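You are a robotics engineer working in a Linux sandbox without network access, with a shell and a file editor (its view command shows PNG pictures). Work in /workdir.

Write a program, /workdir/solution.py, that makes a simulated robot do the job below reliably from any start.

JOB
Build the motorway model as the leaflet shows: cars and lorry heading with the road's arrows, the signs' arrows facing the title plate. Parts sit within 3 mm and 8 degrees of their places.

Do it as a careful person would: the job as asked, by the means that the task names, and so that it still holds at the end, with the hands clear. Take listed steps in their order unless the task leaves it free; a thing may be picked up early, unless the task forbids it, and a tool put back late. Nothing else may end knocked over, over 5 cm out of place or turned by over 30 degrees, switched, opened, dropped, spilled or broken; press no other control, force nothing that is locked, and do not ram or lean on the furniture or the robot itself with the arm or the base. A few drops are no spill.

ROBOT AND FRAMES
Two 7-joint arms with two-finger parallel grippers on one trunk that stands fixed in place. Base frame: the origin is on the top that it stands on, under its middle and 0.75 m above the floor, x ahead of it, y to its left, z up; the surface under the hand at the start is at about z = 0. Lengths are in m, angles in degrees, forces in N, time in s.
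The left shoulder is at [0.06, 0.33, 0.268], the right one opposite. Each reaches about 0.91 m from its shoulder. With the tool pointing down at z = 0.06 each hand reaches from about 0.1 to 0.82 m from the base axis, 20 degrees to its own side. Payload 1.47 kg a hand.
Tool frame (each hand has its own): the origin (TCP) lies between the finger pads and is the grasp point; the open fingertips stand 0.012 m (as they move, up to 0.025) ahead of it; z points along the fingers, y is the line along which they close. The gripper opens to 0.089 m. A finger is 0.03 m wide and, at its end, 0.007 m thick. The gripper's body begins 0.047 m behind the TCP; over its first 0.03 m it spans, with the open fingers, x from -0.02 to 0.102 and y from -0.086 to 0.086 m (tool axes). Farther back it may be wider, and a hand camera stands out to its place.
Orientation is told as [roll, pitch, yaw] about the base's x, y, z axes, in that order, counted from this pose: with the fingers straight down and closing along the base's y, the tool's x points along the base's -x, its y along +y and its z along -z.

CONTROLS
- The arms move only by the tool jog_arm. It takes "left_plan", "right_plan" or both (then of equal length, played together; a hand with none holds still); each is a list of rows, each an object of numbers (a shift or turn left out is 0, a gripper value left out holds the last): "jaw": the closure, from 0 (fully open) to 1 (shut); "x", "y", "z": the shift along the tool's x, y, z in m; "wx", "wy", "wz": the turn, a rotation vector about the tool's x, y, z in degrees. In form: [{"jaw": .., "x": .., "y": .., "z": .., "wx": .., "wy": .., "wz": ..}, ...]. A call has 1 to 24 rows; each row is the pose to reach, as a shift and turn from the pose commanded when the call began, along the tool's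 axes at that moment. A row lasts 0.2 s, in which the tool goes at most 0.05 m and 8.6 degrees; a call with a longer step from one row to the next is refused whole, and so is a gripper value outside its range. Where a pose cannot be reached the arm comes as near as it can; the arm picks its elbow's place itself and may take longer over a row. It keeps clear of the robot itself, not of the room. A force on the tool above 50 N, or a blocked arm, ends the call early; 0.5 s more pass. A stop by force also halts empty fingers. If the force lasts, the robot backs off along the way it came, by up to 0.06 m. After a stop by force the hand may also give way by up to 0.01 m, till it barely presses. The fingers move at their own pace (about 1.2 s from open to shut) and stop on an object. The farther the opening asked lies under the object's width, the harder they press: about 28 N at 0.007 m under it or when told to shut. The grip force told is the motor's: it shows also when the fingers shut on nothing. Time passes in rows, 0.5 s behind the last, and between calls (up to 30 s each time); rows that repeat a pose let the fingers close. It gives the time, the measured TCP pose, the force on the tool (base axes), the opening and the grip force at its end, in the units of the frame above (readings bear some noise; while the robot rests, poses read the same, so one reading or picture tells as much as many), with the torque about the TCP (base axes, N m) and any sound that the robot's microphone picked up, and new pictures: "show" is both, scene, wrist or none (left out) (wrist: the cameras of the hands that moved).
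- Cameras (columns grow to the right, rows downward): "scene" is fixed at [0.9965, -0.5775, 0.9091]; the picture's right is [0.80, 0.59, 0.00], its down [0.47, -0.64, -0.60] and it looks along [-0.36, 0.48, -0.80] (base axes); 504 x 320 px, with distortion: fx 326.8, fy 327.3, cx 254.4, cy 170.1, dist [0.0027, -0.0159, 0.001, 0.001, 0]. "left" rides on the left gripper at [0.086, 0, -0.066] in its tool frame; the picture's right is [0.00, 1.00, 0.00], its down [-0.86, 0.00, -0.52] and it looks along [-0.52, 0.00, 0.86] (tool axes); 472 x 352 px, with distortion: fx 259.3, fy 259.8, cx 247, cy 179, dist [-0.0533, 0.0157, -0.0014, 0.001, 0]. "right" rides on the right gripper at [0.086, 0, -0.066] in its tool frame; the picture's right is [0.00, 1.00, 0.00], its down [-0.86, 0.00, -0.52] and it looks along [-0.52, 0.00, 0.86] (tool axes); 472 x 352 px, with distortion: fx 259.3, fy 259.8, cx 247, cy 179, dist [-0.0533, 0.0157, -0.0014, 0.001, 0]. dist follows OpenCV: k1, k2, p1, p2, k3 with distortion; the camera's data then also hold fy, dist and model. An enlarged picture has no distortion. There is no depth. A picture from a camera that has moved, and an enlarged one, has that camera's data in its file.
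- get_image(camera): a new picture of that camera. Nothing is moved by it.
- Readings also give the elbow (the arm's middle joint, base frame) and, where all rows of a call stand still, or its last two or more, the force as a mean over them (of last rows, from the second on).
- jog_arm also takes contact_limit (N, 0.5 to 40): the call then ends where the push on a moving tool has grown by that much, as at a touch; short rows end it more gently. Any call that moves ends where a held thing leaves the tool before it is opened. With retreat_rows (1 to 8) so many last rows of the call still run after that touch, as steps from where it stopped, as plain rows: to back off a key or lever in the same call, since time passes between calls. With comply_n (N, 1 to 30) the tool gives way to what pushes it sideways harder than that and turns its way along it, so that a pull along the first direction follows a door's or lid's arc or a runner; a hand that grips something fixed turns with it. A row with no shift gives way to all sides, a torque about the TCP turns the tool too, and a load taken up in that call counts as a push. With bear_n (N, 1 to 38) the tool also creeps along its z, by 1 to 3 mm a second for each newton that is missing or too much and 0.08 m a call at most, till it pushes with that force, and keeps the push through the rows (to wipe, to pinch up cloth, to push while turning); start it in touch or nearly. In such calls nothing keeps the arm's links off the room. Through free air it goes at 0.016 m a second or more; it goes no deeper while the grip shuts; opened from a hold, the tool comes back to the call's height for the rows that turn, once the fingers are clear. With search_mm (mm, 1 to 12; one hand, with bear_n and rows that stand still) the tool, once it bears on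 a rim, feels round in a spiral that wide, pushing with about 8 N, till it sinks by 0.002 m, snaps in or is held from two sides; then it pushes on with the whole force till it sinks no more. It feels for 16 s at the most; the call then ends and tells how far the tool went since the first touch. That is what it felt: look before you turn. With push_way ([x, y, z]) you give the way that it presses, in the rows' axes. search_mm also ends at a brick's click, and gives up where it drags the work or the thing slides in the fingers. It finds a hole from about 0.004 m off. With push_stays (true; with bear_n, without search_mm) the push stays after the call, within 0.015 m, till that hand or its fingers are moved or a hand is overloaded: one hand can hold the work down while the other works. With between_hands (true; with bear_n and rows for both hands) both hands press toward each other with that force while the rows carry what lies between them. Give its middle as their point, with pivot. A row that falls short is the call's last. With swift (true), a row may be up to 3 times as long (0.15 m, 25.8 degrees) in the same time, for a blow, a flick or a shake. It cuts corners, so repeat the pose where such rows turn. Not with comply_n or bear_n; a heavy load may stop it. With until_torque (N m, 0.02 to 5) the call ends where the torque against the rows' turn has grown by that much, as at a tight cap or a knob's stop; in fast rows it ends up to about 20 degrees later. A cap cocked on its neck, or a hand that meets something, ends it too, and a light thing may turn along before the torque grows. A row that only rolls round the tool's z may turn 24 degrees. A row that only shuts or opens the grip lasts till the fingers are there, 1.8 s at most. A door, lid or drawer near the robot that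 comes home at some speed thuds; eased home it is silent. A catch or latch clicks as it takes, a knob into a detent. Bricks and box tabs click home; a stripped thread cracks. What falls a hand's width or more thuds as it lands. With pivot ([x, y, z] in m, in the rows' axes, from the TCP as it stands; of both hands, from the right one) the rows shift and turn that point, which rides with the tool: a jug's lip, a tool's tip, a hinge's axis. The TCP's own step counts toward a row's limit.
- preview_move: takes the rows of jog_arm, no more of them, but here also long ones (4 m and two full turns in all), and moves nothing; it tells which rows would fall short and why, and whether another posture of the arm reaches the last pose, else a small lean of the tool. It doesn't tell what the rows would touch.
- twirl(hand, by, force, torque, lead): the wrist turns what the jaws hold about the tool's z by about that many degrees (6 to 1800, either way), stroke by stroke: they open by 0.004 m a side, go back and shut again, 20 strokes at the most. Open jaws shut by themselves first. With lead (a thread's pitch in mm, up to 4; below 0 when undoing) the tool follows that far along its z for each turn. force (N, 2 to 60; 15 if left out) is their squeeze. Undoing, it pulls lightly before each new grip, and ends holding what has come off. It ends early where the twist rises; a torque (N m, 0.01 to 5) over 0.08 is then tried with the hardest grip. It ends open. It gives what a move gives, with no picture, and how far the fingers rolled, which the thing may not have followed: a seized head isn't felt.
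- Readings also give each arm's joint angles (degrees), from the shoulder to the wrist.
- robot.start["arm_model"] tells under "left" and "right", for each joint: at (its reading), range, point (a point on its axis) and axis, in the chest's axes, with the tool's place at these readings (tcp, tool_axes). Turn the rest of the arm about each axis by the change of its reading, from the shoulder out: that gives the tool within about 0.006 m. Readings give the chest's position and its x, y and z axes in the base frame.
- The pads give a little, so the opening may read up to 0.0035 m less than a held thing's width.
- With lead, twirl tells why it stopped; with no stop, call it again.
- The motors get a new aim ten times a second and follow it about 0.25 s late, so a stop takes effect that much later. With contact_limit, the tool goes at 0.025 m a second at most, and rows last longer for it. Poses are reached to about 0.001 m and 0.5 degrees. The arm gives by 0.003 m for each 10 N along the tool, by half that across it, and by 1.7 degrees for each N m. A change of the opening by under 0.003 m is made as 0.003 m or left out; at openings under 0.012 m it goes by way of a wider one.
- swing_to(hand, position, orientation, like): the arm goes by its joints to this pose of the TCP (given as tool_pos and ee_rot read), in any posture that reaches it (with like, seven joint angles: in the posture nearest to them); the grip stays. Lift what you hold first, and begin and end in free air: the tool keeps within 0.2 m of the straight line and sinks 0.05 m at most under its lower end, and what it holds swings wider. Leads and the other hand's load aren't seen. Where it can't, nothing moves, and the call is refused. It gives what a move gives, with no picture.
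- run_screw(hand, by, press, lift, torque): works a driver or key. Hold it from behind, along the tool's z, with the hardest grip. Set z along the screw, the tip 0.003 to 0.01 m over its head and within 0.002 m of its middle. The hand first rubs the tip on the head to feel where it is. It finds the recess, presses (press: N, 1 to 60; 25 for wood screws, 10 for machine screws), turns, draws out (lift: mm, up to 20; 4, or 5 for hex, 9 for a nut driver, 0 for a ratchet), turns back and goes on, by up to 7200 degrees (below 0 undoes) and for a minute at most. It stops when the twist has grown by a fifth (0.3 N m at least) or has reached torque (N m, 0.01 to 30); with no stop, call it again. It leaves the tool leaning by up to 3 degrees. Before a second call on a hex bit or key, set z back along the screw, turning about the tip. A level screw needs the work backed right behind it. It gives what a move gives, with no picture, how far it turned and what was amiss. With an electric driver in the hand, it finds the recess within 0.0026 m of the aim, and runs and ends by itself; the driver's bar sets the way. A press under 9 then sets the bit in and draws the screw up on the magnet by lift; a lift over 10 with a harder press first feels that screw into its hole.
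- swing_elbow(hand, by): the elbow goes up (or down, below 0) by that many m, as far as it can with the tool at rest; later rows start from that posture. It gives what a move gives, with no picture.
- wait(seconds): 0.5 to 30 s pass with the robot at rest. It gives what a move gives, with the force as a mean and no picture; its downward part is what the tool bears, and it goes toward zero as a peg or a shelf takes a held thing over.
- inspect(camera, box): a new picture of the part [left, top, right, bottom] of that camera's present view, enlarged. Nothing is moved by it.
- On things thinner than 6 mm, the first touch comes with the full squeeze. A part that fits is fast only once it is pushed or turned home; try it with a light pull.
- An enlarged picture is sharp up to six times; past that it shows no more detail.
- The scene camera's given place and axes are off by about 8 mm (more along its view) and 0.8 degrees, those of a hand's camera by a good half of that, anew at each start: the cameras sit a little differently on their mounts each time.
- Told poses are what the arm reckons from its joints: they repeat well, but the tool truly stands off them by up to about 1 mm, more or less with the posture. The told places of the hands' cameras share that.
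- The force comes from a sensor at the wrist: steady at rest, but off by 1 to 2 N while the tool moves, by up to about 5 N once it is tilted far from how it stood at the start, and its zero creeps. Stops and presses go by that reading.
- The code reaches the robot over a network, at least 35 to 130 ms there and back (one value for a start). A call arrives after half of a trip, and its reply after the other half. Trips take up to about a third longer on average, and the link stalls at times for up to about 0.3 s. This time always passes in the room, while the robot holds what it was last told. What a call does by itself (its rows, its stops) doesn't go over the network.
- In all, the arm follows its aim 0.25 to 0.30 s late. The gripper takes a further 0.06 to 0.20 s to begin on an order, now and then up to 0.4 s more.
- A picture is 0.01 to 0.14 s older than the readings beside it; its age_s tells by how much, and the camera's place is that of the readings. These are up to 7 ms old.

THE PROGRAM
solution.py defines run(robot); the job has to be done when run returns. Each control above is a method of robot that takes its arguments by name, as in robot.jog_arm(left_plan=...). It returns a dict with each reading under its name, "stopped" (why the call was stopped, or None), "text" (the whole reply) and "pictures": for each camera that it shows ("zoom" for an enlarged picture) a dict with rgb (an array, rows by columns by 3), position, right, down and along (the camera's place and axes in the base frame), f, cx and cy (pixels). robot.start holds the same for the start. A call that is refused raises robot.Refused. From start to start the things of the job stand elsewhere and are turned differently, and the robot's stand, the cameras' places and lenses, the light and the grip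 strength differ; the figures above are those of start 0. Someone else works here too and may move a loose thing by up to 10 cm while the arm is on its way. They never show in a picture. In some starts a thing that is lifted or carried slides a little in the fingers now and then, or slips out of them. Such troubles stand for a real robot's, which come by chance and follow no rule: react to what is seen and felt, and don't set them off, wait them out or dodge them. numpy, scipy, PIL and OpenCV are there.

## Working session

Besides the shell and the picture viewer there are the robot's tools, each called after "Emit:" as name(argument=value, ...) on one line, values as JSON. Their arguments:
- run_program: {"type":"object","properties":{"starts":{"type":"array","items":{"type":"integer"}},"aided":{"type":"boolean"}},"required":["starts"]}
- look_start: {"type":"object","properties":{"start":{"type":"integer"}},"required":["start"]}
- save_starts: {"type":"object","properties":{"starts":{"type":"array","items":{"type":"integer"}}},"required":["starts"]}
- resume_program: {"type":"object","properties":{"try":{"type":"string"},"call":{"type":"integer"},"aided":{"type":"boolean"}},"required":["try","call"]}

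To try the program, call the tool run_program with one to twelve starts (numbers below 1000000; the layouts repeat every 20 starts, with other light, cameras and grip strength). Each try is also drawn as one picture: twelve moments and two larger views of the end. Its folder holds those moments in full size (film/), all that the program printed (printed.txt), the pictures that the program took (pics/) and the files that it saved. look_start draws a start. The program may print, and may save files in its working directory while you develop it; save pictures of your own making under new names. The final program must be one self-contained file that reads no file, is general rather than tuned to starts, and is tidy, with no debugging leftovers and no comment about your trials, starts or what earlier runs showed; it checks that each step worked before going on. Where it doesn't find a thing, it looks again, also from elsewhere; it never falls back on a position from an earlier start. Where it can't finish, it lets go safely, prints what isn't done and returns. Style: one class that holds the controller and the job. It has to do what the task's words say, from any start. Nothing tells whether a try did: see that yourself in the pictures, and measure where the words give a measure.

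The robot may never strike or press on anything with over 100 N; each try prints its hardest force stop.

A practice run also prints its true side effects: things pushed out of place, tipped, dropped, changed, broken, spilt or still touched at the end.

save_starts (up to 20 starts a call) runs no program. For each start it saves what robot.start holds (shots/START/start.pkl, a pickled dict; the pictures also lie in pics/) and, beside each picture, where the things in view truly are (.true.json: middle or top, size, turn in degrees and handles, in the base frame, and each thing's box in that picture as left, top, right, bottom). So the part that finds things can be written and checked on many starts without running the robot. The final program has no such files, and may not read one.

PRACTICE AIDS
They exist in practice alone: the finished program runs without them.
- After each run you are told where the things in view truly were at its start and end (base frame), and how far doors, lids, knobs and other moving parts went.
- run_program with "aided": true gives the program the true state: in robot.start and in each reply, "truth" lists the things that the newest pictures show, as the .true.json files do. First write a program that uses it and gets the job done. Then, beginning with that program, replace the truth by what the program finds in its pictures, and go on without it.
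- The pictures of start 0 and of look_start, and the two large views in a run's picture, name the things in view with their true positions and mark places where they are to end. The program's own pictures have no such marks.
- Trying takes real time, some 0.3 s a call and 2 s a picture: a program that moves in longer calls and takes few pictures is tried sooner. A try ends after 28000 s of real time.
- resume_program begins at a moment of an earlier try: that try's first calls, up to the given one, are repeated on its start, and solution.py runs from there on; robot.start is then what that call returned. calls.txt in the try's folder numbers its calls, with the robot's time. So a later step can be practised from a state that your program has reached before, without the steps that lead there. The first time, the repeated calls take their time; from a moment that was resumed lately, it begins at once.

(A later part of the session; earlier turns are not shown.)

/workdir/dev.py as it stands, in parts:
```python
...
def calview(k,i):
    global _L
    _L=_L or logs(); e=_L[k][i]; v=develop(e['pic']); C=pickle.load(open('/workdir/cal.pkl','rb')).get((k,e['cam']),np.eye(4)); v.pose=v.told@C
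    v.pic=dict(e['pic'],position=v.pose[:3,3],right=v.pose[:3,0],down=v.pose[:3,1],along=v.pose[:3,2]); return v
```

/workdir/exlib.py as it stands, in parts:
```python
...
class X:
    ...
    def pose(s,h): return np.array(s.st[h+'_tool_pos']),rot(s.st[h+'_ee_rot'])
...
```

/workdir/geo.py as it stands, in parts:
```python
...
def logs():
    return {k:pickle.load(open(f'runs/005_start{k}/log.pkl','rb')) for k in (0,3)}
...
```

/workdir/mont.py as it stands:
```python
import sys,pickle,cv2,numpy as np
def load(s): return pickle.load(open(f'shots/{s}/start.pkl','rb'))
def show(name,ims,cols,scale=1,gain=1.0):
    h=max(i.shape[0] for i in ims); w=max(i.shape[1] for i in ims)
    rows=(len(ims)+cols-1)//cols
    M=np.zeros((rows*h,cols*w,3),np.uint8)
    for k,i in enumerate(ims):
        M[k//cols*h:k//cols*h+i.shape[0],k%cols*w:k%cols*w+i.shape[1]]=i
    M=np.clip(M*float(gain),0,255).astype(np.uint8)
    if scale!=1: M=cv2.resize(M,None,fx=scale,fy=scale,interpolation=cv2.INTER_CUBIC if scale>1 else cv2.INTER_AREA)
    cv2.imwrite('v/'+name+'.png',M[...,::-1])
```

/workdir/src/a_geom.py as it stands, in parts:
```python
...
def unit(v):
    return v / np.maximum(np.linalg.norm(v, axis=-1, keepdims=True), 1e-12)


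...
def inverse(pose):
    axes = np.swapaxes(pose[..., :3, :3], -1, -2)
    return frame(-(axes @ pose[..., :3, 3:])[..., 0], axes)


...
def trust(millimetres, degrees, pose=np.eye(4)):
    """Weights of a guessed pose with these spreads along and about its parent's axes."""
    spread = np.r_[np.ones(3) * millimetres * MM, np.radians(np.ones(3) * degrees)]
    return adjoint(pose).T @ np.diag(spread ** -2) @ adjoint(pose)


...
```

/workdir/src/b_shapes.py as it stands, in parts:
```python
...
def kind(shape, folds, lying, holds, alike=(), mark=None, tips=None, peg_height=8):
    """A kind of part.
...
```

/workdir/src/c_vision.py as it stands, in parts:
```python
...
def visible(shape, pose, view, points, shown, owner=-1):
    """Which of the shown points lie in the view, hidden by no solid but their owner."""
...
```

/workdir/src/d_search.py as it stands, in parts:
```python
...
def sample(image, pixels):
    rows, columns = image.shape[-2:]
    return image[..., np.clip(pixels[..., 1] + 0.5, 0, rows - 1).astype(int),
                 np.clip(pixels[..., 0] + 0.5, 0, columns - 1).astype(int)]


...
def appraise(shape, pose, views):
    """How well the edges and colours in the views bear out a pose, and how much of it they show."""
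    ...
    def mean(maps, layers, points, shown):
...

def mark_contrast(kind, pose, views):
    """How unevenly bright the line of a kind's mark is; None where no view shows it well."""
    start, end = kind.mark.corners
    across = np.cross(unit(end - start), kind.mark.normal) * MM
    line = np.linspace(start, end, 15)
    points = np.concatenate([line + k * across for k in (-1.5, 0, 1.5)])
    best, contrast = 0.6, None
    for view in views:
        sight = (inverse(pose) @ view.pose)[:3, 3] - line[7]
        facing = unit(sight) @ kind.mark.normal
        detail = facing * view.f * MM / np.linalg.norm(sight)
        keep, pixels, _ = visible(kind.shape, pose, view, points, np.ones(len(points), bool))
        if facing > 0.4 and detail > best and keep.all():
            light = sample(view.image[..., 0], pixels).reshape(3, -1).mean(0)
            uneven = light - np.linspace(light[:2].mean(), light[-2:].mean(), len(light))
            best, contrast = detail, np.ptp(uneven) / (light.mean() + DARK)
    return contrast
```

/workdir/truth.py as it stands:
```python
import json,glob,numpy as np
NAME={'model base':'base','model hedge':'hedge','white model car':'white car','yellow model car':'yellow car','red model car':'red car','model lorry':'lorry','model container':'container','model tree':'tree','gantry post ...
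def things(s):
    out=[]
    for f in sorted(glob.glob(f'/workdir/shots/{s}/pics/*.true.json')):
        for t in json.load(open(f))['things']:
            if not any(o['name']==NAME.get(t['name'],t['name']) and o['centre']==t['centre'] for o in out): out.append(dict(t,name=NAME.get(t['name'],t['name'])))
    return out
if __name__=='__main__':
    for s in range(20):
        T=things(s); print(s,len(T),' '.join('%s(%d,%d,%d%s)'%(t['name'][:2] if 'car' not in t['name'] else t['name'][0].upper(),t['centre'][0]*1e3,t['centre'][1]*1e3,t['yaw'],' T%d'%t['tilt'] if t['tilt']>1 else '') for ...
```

```bash
cd /workdir; python3 - <<'E'
from dev import *
L=logs()
show('a',[L[0][i]['pic']['rgb'] for i in (27,28,29)]+[L[3][i]['pic']['rgb'] for i in (23,24,25,26,27,28)],3,1,1.3)
E
python3 truth.py
```

```text
0 16 ba(502,0,90) he(304,236,168) he(384,233,-176) he(439,329,-170) W(610,180,-168) Y(588,327,30) R(705,67,14 T90) lo(459,512,44) co(709,288,-44 T90) tr(514,334,-160) tr(624,242,134) tr(626,567,-168 T79) po(547,-510,-109) po(540,-291,-70)
1 16 ba(503,29,180) he(439,339,-86) he(440,221,-107) he(377,307,166) W(512,248,-108) Y(598,252,-87) R(671,242,54) lo(356,425,-68) co(462,452,-28 T8) tr(541,388,137) tr(550,586,49 T79) tr(648,366,-75) po(649,-500,-54) po(597,-250,98)
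2 16 ba(579,-25,176) he(455,179,-21) he(438,359,-56) he(242,307,-84) W(694,200,-32 T12) Y(554,448,174 T12) R(671,307,-152) lo(376,442,34 T8) co(621,385,123) tr(521,197,-70) tr(599,153,-7) tr(525,367,-149) po(670,-421,141) po(470,-352,-166)
3 16 ba(502,0,90) he(440,357,-116) he(365,252,-98) he(444,241,49) W(603,452,79 T25) Y(580,360,-97) R(495,367,174) lo(282,369,16) co(679,377,71) tr(518,245,-88) tr(533,433,90) tr(667,157,-179) po(585,-492,-117) po(506,-492,-6 T96)
4 16 ba(502,-300,90) he(364,58,-138) he(285,-61,-150) he(433,-43,-74) W(670,-22,77) Y(669,-174,-124) R(462,122,-9) lo(388,156,-117 T8) co(505,-114,-12) tr(587,-23,-123) tr(646,118,132) tr(541,281,169 T78) po(687,-793,-82 T96) po(610,-729,94)
5 16 ba(502,0,90) he(438,191,-81) he(348,294,170) he(409,329,58) W(684,263,131 T16) Y(588,198,-34) R(674,323,-123) lo(399,410,72) co(554,410,121) tr(648,202,90) tr(522,349,152) tr(664,378,64) po(621,-167,-172) po(525,-377,-71)
6 16 ba(502,-50,90) he(285,263,-122) he(458,147,103) he(469,266,-1) W(689,90,-47 T12) Y(675,346,152) R(553,407,-95 T90) lo(408,399,17 T6) co(566,213,-7) tr(658,274,-146) tr(620,379,-24) tr(543,278,20) po(676,-385,-113) po(536,-401,19)
7 16 ba(502,50,90) he(406,280,57) he(286,317,155) he(465,393,-18) W(677,325,126) Y(636,493,172 T14) R(502,328,-168) lo(433,491,-36 T8) co(678,254,-89) tr(580,241,60) tr(670,193,-152) tr(505,238,9) po(364,-257,67) po(576,-200,-39)
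8 16 ba(502,-300,90) he(383,-119,-126) he(431,-70,86) he(275,17,16) W(486,-113,7) Y(620,30,13) R(550,17,47) lo(354,97,60 T7) co(692,-20,-53 T9) tr(538,-89,-121) tr(674,-84,-102) tr(585,132,176) po(470,-516,-2) po(511,-571,131)
9 16 ba(502,0,90) he(417,190,86) he(402,336,-121) he(432,264,54) W(546,171,-91) Y(672,267,-103) R(580,262,5) lo(388,437,14 T8) co(638,405,163) tr(560,417,-140) tr(649,166,-145) tr(668,72,-95) po(652,-264,-113) po(597,-250,98)
10 16 ba(504,-32,-88) he(373,195,-2) he(350,288,24 T12) he(447,309,71) W(483,206,-4) Y(686,225,-134 T14) R(598,437,163) lo(450,419,-179) co(548,252,139) tr(531,429,49) tr(680,158,-110) tr(567,324,114) po(674,-274,163) po(457,-346,92)
11 16 ba(502,0,90) he(442,187,177) he(449,342,135) he(324,318,-159) W(502,221,174) Y(651,419,-49) R(689,326,-95 T12) lo(384,404,93) co(479,453,-88 T18) tr(580,425,93) tr(650,268,3) tr(556,260,-112) po(373,-156,-174) po(581,-433,63)
12 16 ba(502,0,90) he(441,270,99) he(243,318,3) he(340,250,-55 T7) W(641,382,107) Y(616,185,-34) R(528,173,-44) lo(407,400,110) co(695,329,89 T8) tr(629,244,-125) tr(676,62,-11) tr(528,405,158) po(657,-171,104) po(446,-344,80)
13 16 ba(502,-50,90) he(461,144,48) he(367,280,-166) he(437,272,-121) W(550,191,111) Y(672,100,69) R(631,379,0) lo(437,373,32) co(695,241,87 T8) tr(552,121,-144) tr(555,249,-69) tr(588,347,-74) po(574,-237,148) po(521,-347,22)
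14 16 ba(502,-300,90) he(277,-35,54) he(398,-133,-95) he(455,17,-96) W(517,-110,96) Y(675,-179,43) R(593,-7,-138) lo(352,61,17 T11) co(579,98,19) tr(630,-103,-28) tr(513,-63,51) tr(492,66,140) po(568,-476,153) po(449,-583,-63)
15 16 ba(502,-300,90) he(424,-132,-73) he(352,-4,44 T10) he(310,-53,-90) W(638,135,-14) Y(557,-133,-87) R(465,133,-127) lo(357,81,-44) co(690,-191,33 T11) tr(587,53,141) tr(546,-55,-85) tr(681,79,174) po(469,-784,142 T96) po(515,-624,74)
16 16 ba(502,0,90) he(384,180,-33) he(346,258,-44 T90) he(425,253,-19) W(585,262,-14) Y(568,396,82) R(546,453,33 T10) lo(422,460,172 T5) co(667,178,4) tr(535,191,-36) tr(676,403,137) tr(646,335,143) po(412,-181,177) po(517,-363,-17)
17 16 ba(502,-300,90) he(428,34,-66) he(266,-30,123) he(446,-129,10) W(522,59,18) Y(690,-172,123 T12) R(537,-140,91) lo(377,156,82 T11) co(689,-48,148 T11) tr(659,90,7) tr(494,-47,176) tr(604,81,91) po(567,-783,9) po(597,-550,98)
18 16 ba(502,-300,90) he(377,14,126) he(345,-45,84 T8) he(433,9,-17) W(566,36,3) Y(495,-123,43) R(657,-89,179) lo(437,112,47) co(620,115,-43) tr(583,-93,115) tr(494,18,152) tr(550,92,166) po(577,-842,-37) po(540,-571,161)
19 16 ba(452,-50,90) he(393,108,-80) he(210,223,139) he(348,267,-20) W(512,129,-176) Y(444,282,123) R(504,400,-121 T13) lo(420,370,86) co(615,339,-77) tr(513,185,-107) tr(615,279,128) tr(605,208,161) po(378,-219,129) po(484,-414,72)
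```

View /workdir/v/a.png

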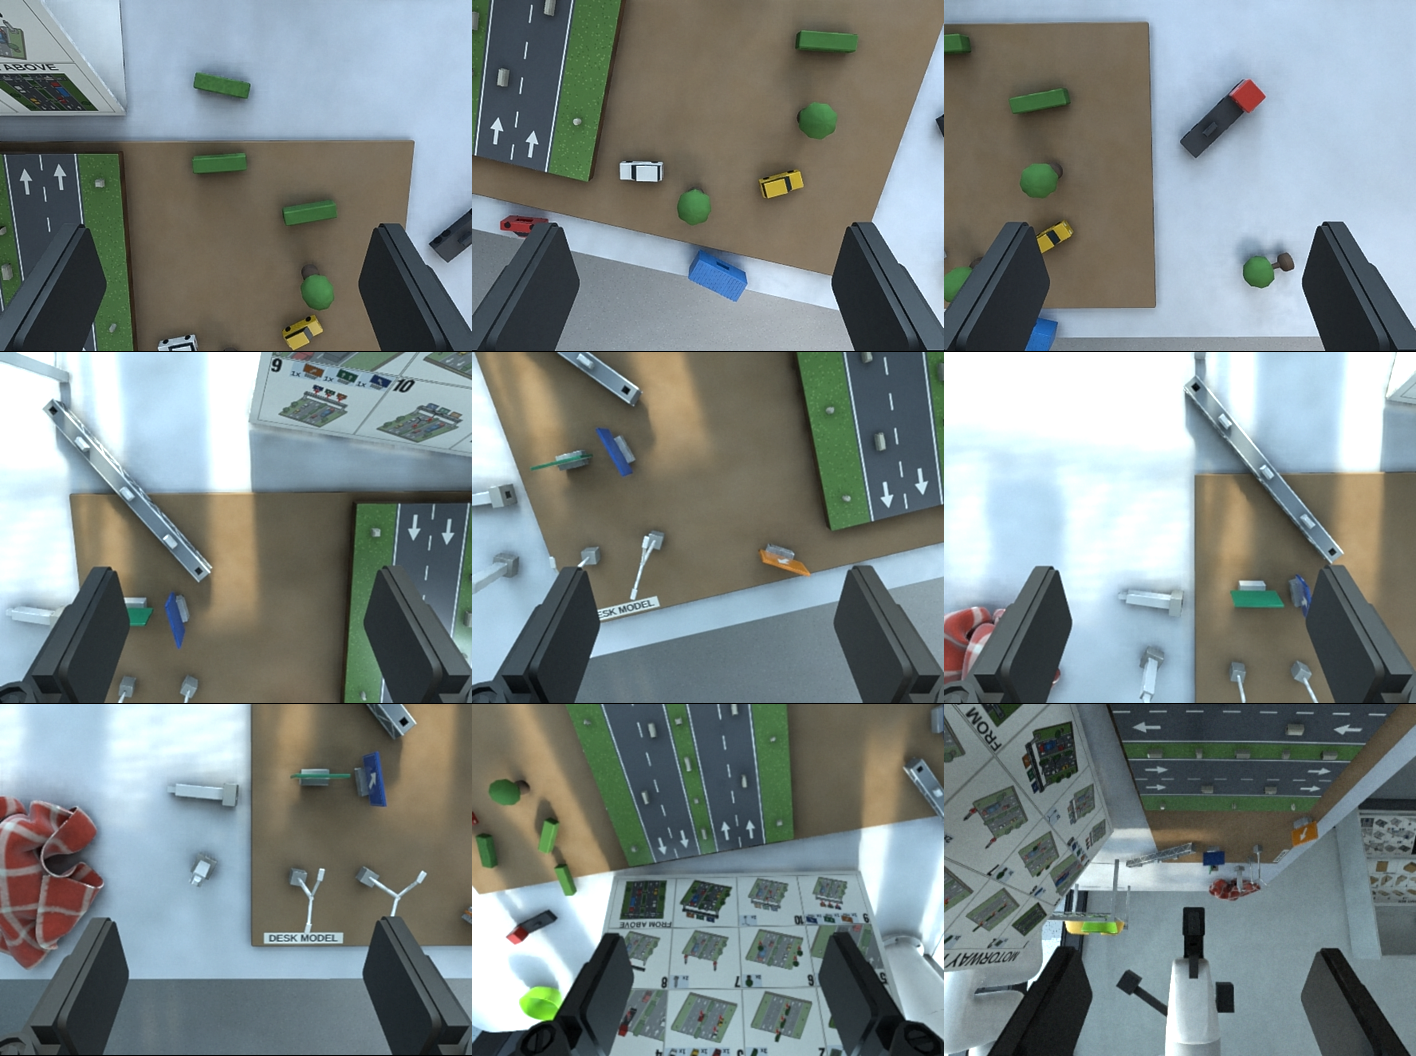

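```bash
cd /workdir; cat > t_mark.py <<'E'
from dev import *
from truth import things
print({round(t['centre'][2],4) for s in range(20) for t in things(s) if t['name']=='base'})
P=pickle.load(open('parts.pkl','rb')); print(type(P), P.keys() if hasattr(P,'keys') else len(P))
L=logs()
show('a',[L[0][i]['pic']['rgb'] for i in (12,13,14,25,26,39,40,41,42,43,44,45,46)],5,.8,1.3)
E
python3 t_mark.py; grep -n "parts.pkl" -B12 fitparts.py | tail -30
```

```text
{0.018}
<class 'dict'> dict_keys(['car', 'lorry', 'cont', 'hedge', 'tree', 'post', 'lamp', 'sign', 'beam'])
26-'car':(car,dict(w=18,l=44,h=10.5,r=1.5,cw=16,cw2=15,f0=9.5,b0=-20,f1=3,b1=-18,rz=16,rw=15.5,wo=.2,wz=3.7,wr=3.6,wy=13.5,sy=0,sw=6.6,sl=16.6),[([at([.61,.18,.0145],-168,8.5)],0,[6,7,8,9]),([at([.705,.067,.009],y,8.5,turn('y',t)) for y in(14,194) for t in(90,-90)],0,[10,11])]),
27-'lorry':(lorry,dict(w=22,h=12,cw=24,c0=23.5,c1=46,cz=12,H=36,r=1.5,py=-13,ph=8,w1=-36,w2=-24,w3=14,w4=35,gy=39,gz=26,gl=9.5,gh=8,fz=26,fw=20,fh=9),[([at([.459,.512,.018],44,18)],0,[20,21,22,23,24])]),
28-'cont':(cont,dict(w=23,l=61,h=26,r=.5,sy=0,sw=6.6,sl=16.6),[([at([.709,.288,.0115],y,13,turn('y',t)) for y in range(-30,-5,4) for t in(90,-90)],0,[12,13,14])]),
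29-'hedge':(hedge,dict(w=16,l=56,h=16,r=2),[([at([.439,.329,.014],-170,8)],0,[25,26])]),
30-'tree':(tree,dict(r=9.5,h=9,r2=4,h2=14,tr=2.8,R=16.5,Rz=16,cz=40,sr=3.3),[([at([.514,.334,.034],0,28)],0,[15,16]),([at([.626,.567,.015],y,28,turn('y',79)) for y in range(-110,-50,4)],0,[17,18,19])]),
31-'post':(post,dict(fw=22,fh=12,fr=.5,w=12,h=64,r=.8,pw=7,H=75,ch=1.4,tp=3,sw=7.6),[([at([.585,-.492,.0375],-117,37.5)],3,[14,15,16]),([at([.506,-.492,.009],y,37.5,turn('y',96)) for y in(-96,84,-6,174)],3,[17,18])]),
32-'lamp':(lamp,dict(fw=15,fh=14.5,h=77,r=1.8,a0=76,a1=88,ar=1.3,x0=19,x1=29,hw=4.1,z0=87,z1=90),[([at([.597,-.315,.0515],151,45.5)],3,[19,20,21,22])]),
33-'sign':(sign,dict(fl=26,fw=13,fh=11,l=50,t=3,z0=11,z1=42),[([at([.459,-.1775,.006],y,0) for y in (55,58,61)],0,[39,40,41,42]),([at([.454,-.36,.006],14,0)],0,[43,44]),([at([.5215,-.408,.006],9,0)],0,[45,46])]),
34-'beam':(beam,dict(l=240,w=18,h=20,ry=9,rr=1,z0=.5,z1=20,p1=-66,p2=0,p3=66,pw=7,ph=8,hx=110,hw=8),[([at([.397,-.3297,.006],95.2,0)],0,[34,35,36,37,38])]),
35-}
36-if __name__=='__main__':
37-  ims=[]
38:  try: R=pickle.load(open('parts.pkl','rb'))
39-  except: R={}
40-  for nm in sys.argv[1:]:
41-    fn,P,inst=J[nm]; S=fn(P); poses={}; obs=[]; pt={}
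42-    for n,(cands,k,ids) in enumerate(inst):
43-        vs=[calview(k,i) for i in ids]
44-        poses[n]=max((fit(S,g,[(v,()) for v in vs],g,trust(2,2),(2,2,1.5,1,.6)) for g in cands),key=lambda r:r.support).pose
45-        obs+=[[n,v,np.zeros(6)] for v in vs]
46-        if abs(cands[0][2,2])>.99: poses[n]=shift(*poses[n][:2,3],cands[0][2,3])@turn('z',heading(poses[n])); pt[n]=trust([3,3,.2],[.05,.05,3])
47-    print('==',nm); P,poses=shapefit(fn,P,list(P),poses,obs,trust(.25,.04),pt,spreads=(1.2,1,1,.8,.6,.5,.4,.3,.25,.2),pprior=1.0)
48-    for n in poses: print('  ',pp(poses[n]))
49-    S=fn(P); R[nm]=(P,poses); ov=[overlay(v,[(S,nudged(poses[n],c))]) for n,v,c in obs]; ims+=[ov[1],ov[-1]]
50:  pickle.dump(R,open('parts.pkl','wb')); show('a',ims,5 if len(ims)>16 else 4,.8)
```

View /workdir/v/a.png

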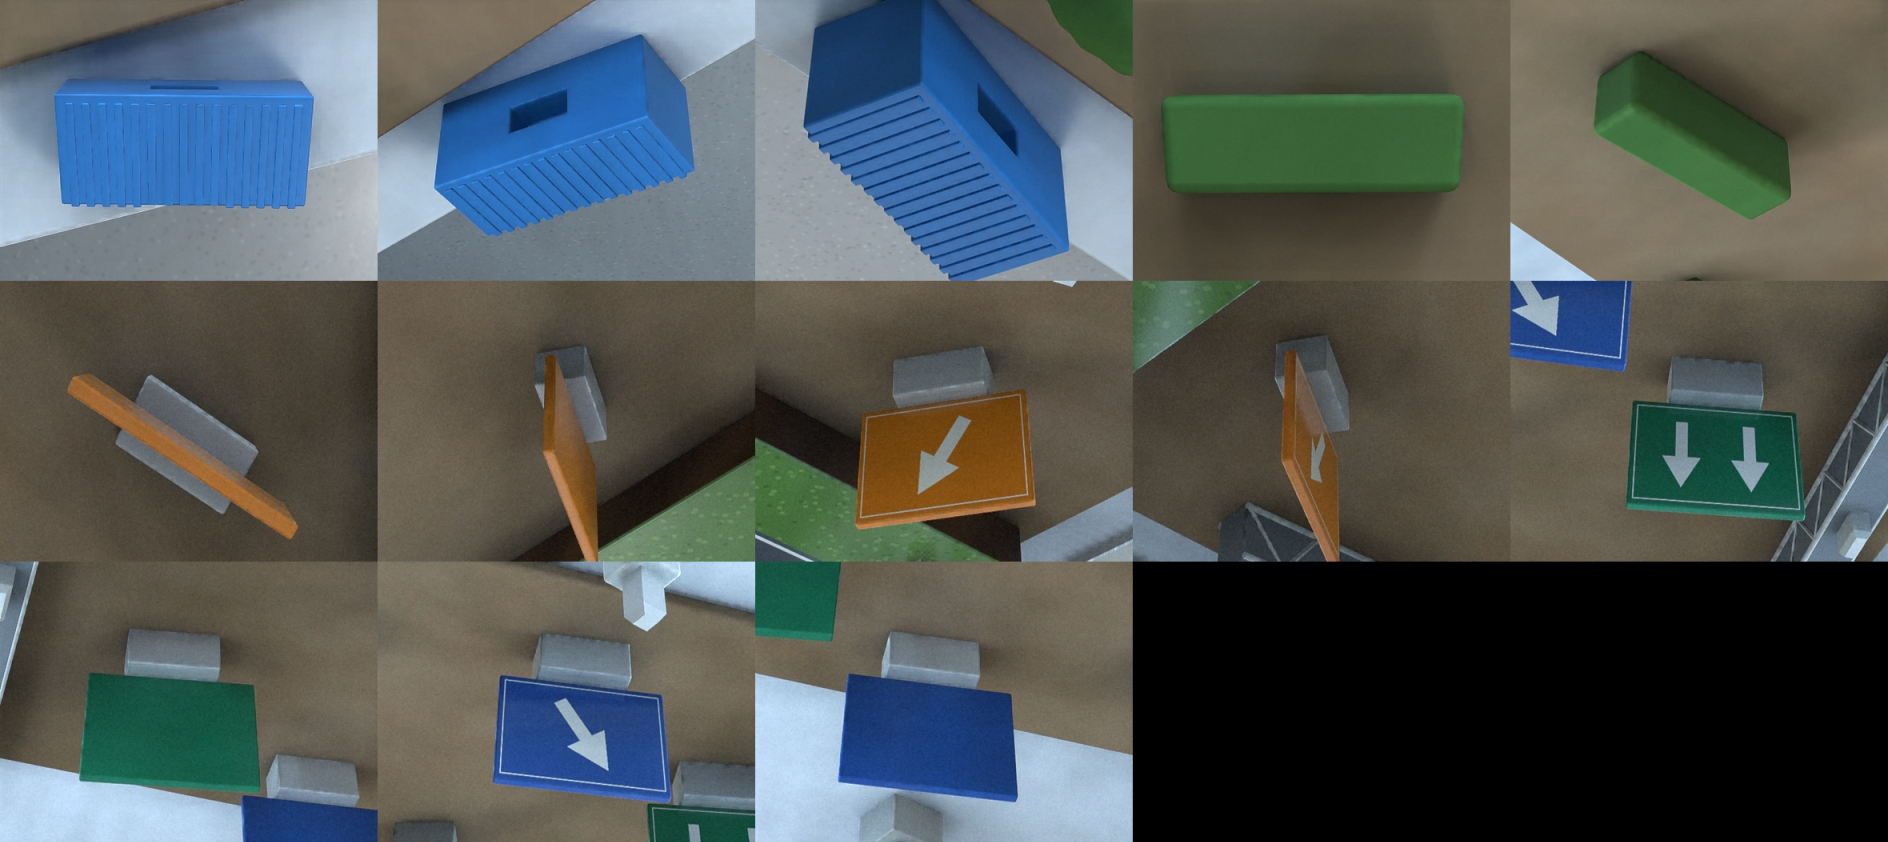

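```bash
cd /workdir; python3 - <<'E'
import re
s=open('src/d_search.py').read()
i=s.index('def mark_contrast')
s=s[:i]+'''def mark_contrast(kind, pose, views):
    """How unevenly bright the line of a kind's mark is; None where no view shows it well."""
    start, end = kind.mark.corners
    across = np.cross(unit(end - start), kind.mark.normal) * MM
    points = np.concatenate([np.linspace(start, end, 45) + k * across for k in (-1.5, 0, 1.5)])
    best, contrast = 0.6, None
    for view in views:
        sight = (inverse(pose) @ view.pose)[:3, 3] - points.mean(0)
        facing = unit(sight) @ kind.mark.normal
        detail = facing * view.f * MM / np.linalg.norm(sight)
        keep, pixels, _ = visible(kind.shape, pose, view, points, np.ones(len(points), bool))
        if facing > 0.4 and detail > best and keep.all():
            light = sample(view.image[..., 0], pixels).reshape(3, -1).mean(0)
            light = np.convolve(light, np.array([1, 2, 3, 3, 2, 1]) / 12, "valid")
            uneven = light - np.linspace(light[:3].mean(), light[-3:].mean(), len(light))
            best, contrast = detail, np.ptp(uneven) / (light.mean() + DARK)
    return contrast
'''
open('src/d_search.py','w').write(s)
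E
cat > t_mark.py <<'E'
from dev import *
P=pickle.load(open('parts.pkl','rb')); K=kit()
def t(name,pose,k,ids):
    kd=K[name]
    for i in ids:
        v=calview(k,i); out=[]
        for a in kd.alike:
            r=fit(kd.shape,pose@a,[v],pose@a,trust(1,1),(1,.6,.4)); c=mark_contrast(kd,r.pose,[v]); out.append('%s/%.2f'%('None' if c is None else '%.2f'%c,appraise(kd.shape,r.pose,[v]).score))
        print(name,i,out)
t('container',P['cont'][1][0],0,[12,13,14,28,29]); t('hedge',P['hedge'][1][0],0,[25,26,27,28,29])
t('orange sign',P['sign'][1][0],0,[39,40,41,42]); t('green sign',P['sign'][1][1],0,[43,44,45]); t('blue sign',P['sign'][1][2],0,[45,46,43])
for n,c,ids in(('white car',0,[6,7,8,9,28]),('red car',1,[10,11,28])):
    kd=K[n]
    for i in ids:
        v=calview(0,i); print(n,i,['%.2f'%appraise(kd.shape,fit(kd.shape,P['car'][1][c]@a,[v],P['car'][1][c]@a,trust(2,3),(2,1,.6,.4)).pose,[v]).score for a in kd.alike])
E
python3 t_mark.py
```

```text
container 12 ['None/0.63', '0.03/0.33', 'None/0.34', 'None/0.63']
container 13 ['0.52/0.49', '0.03/0.31', 'None/0.30', 'None/0.49']
container 14 ['None/0.65', '0.05/0.42', 'None/0.40', 'None/0.65']
container 28 ['None/0.65', '0.03/0.53', 'None/0.53', 'None/0.65']
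container 29 ['None/0.12', 'None/0.11', 'None/0.11', 'None/0.12']
hedge 25 ['None/0.81', 'None/0.81', 'None/0.81', '0.02/0.81']
hedge 26 ['None/0.73', '0.02/0.73', 'None/0.73', '0.03/0.73']
hedge 27 ['None/0.71', 'None/0.71', 'None/0.71', '0.01/0.71']
hedge 28 ['None/0.68', 'None/0.68', 'None/0.68', '0.02/0.68']
hedge 29 ['None/0.73', 'None/0.74', 'None/0.74', '0.02/0.74']
orange sign 39 ['None/0.68', 'None/0.69']
orange sign 40 ['None/0.63', 'None/0.61']
orange sign 41 ['0.48/0.63', 'None/0.63']
orange sign 42 ['None/0.58', 'None/0.59']
green sign 43 ['0.73/0.69', 'None/0.68']
green sign 44 ['None/0.64', '0.03/0.64']
green sign 45 ['None/0.56', 'None/0.56']
blue sign 45 ['0.74/0.65', 'None/0.65']
blue sign 46 ['None/0.64', '0.05/0.64']
blue sign 43 ['None/0.58', 'None/0.59']
white car 6 ['0.83', '0.48', '0.75', '0.77']
white car 7 ['0.81', '0.38', '0.23', '0.25']
white car 8 ['0.83', '0.52', '0.65', '0.62']
white car 9 ['0.77', '0.46', '0.47', '0.51']
white car 28 ['0.69', '0.44', '0.64', '0.63']
red car 10 ['0.75', '0.63', '0.22', '0.17']
red car 11 ['0.76', '0.64', '0.30', '0.28']
red car 28 ['0.32', '0.38', '0.13', '0.16']
```

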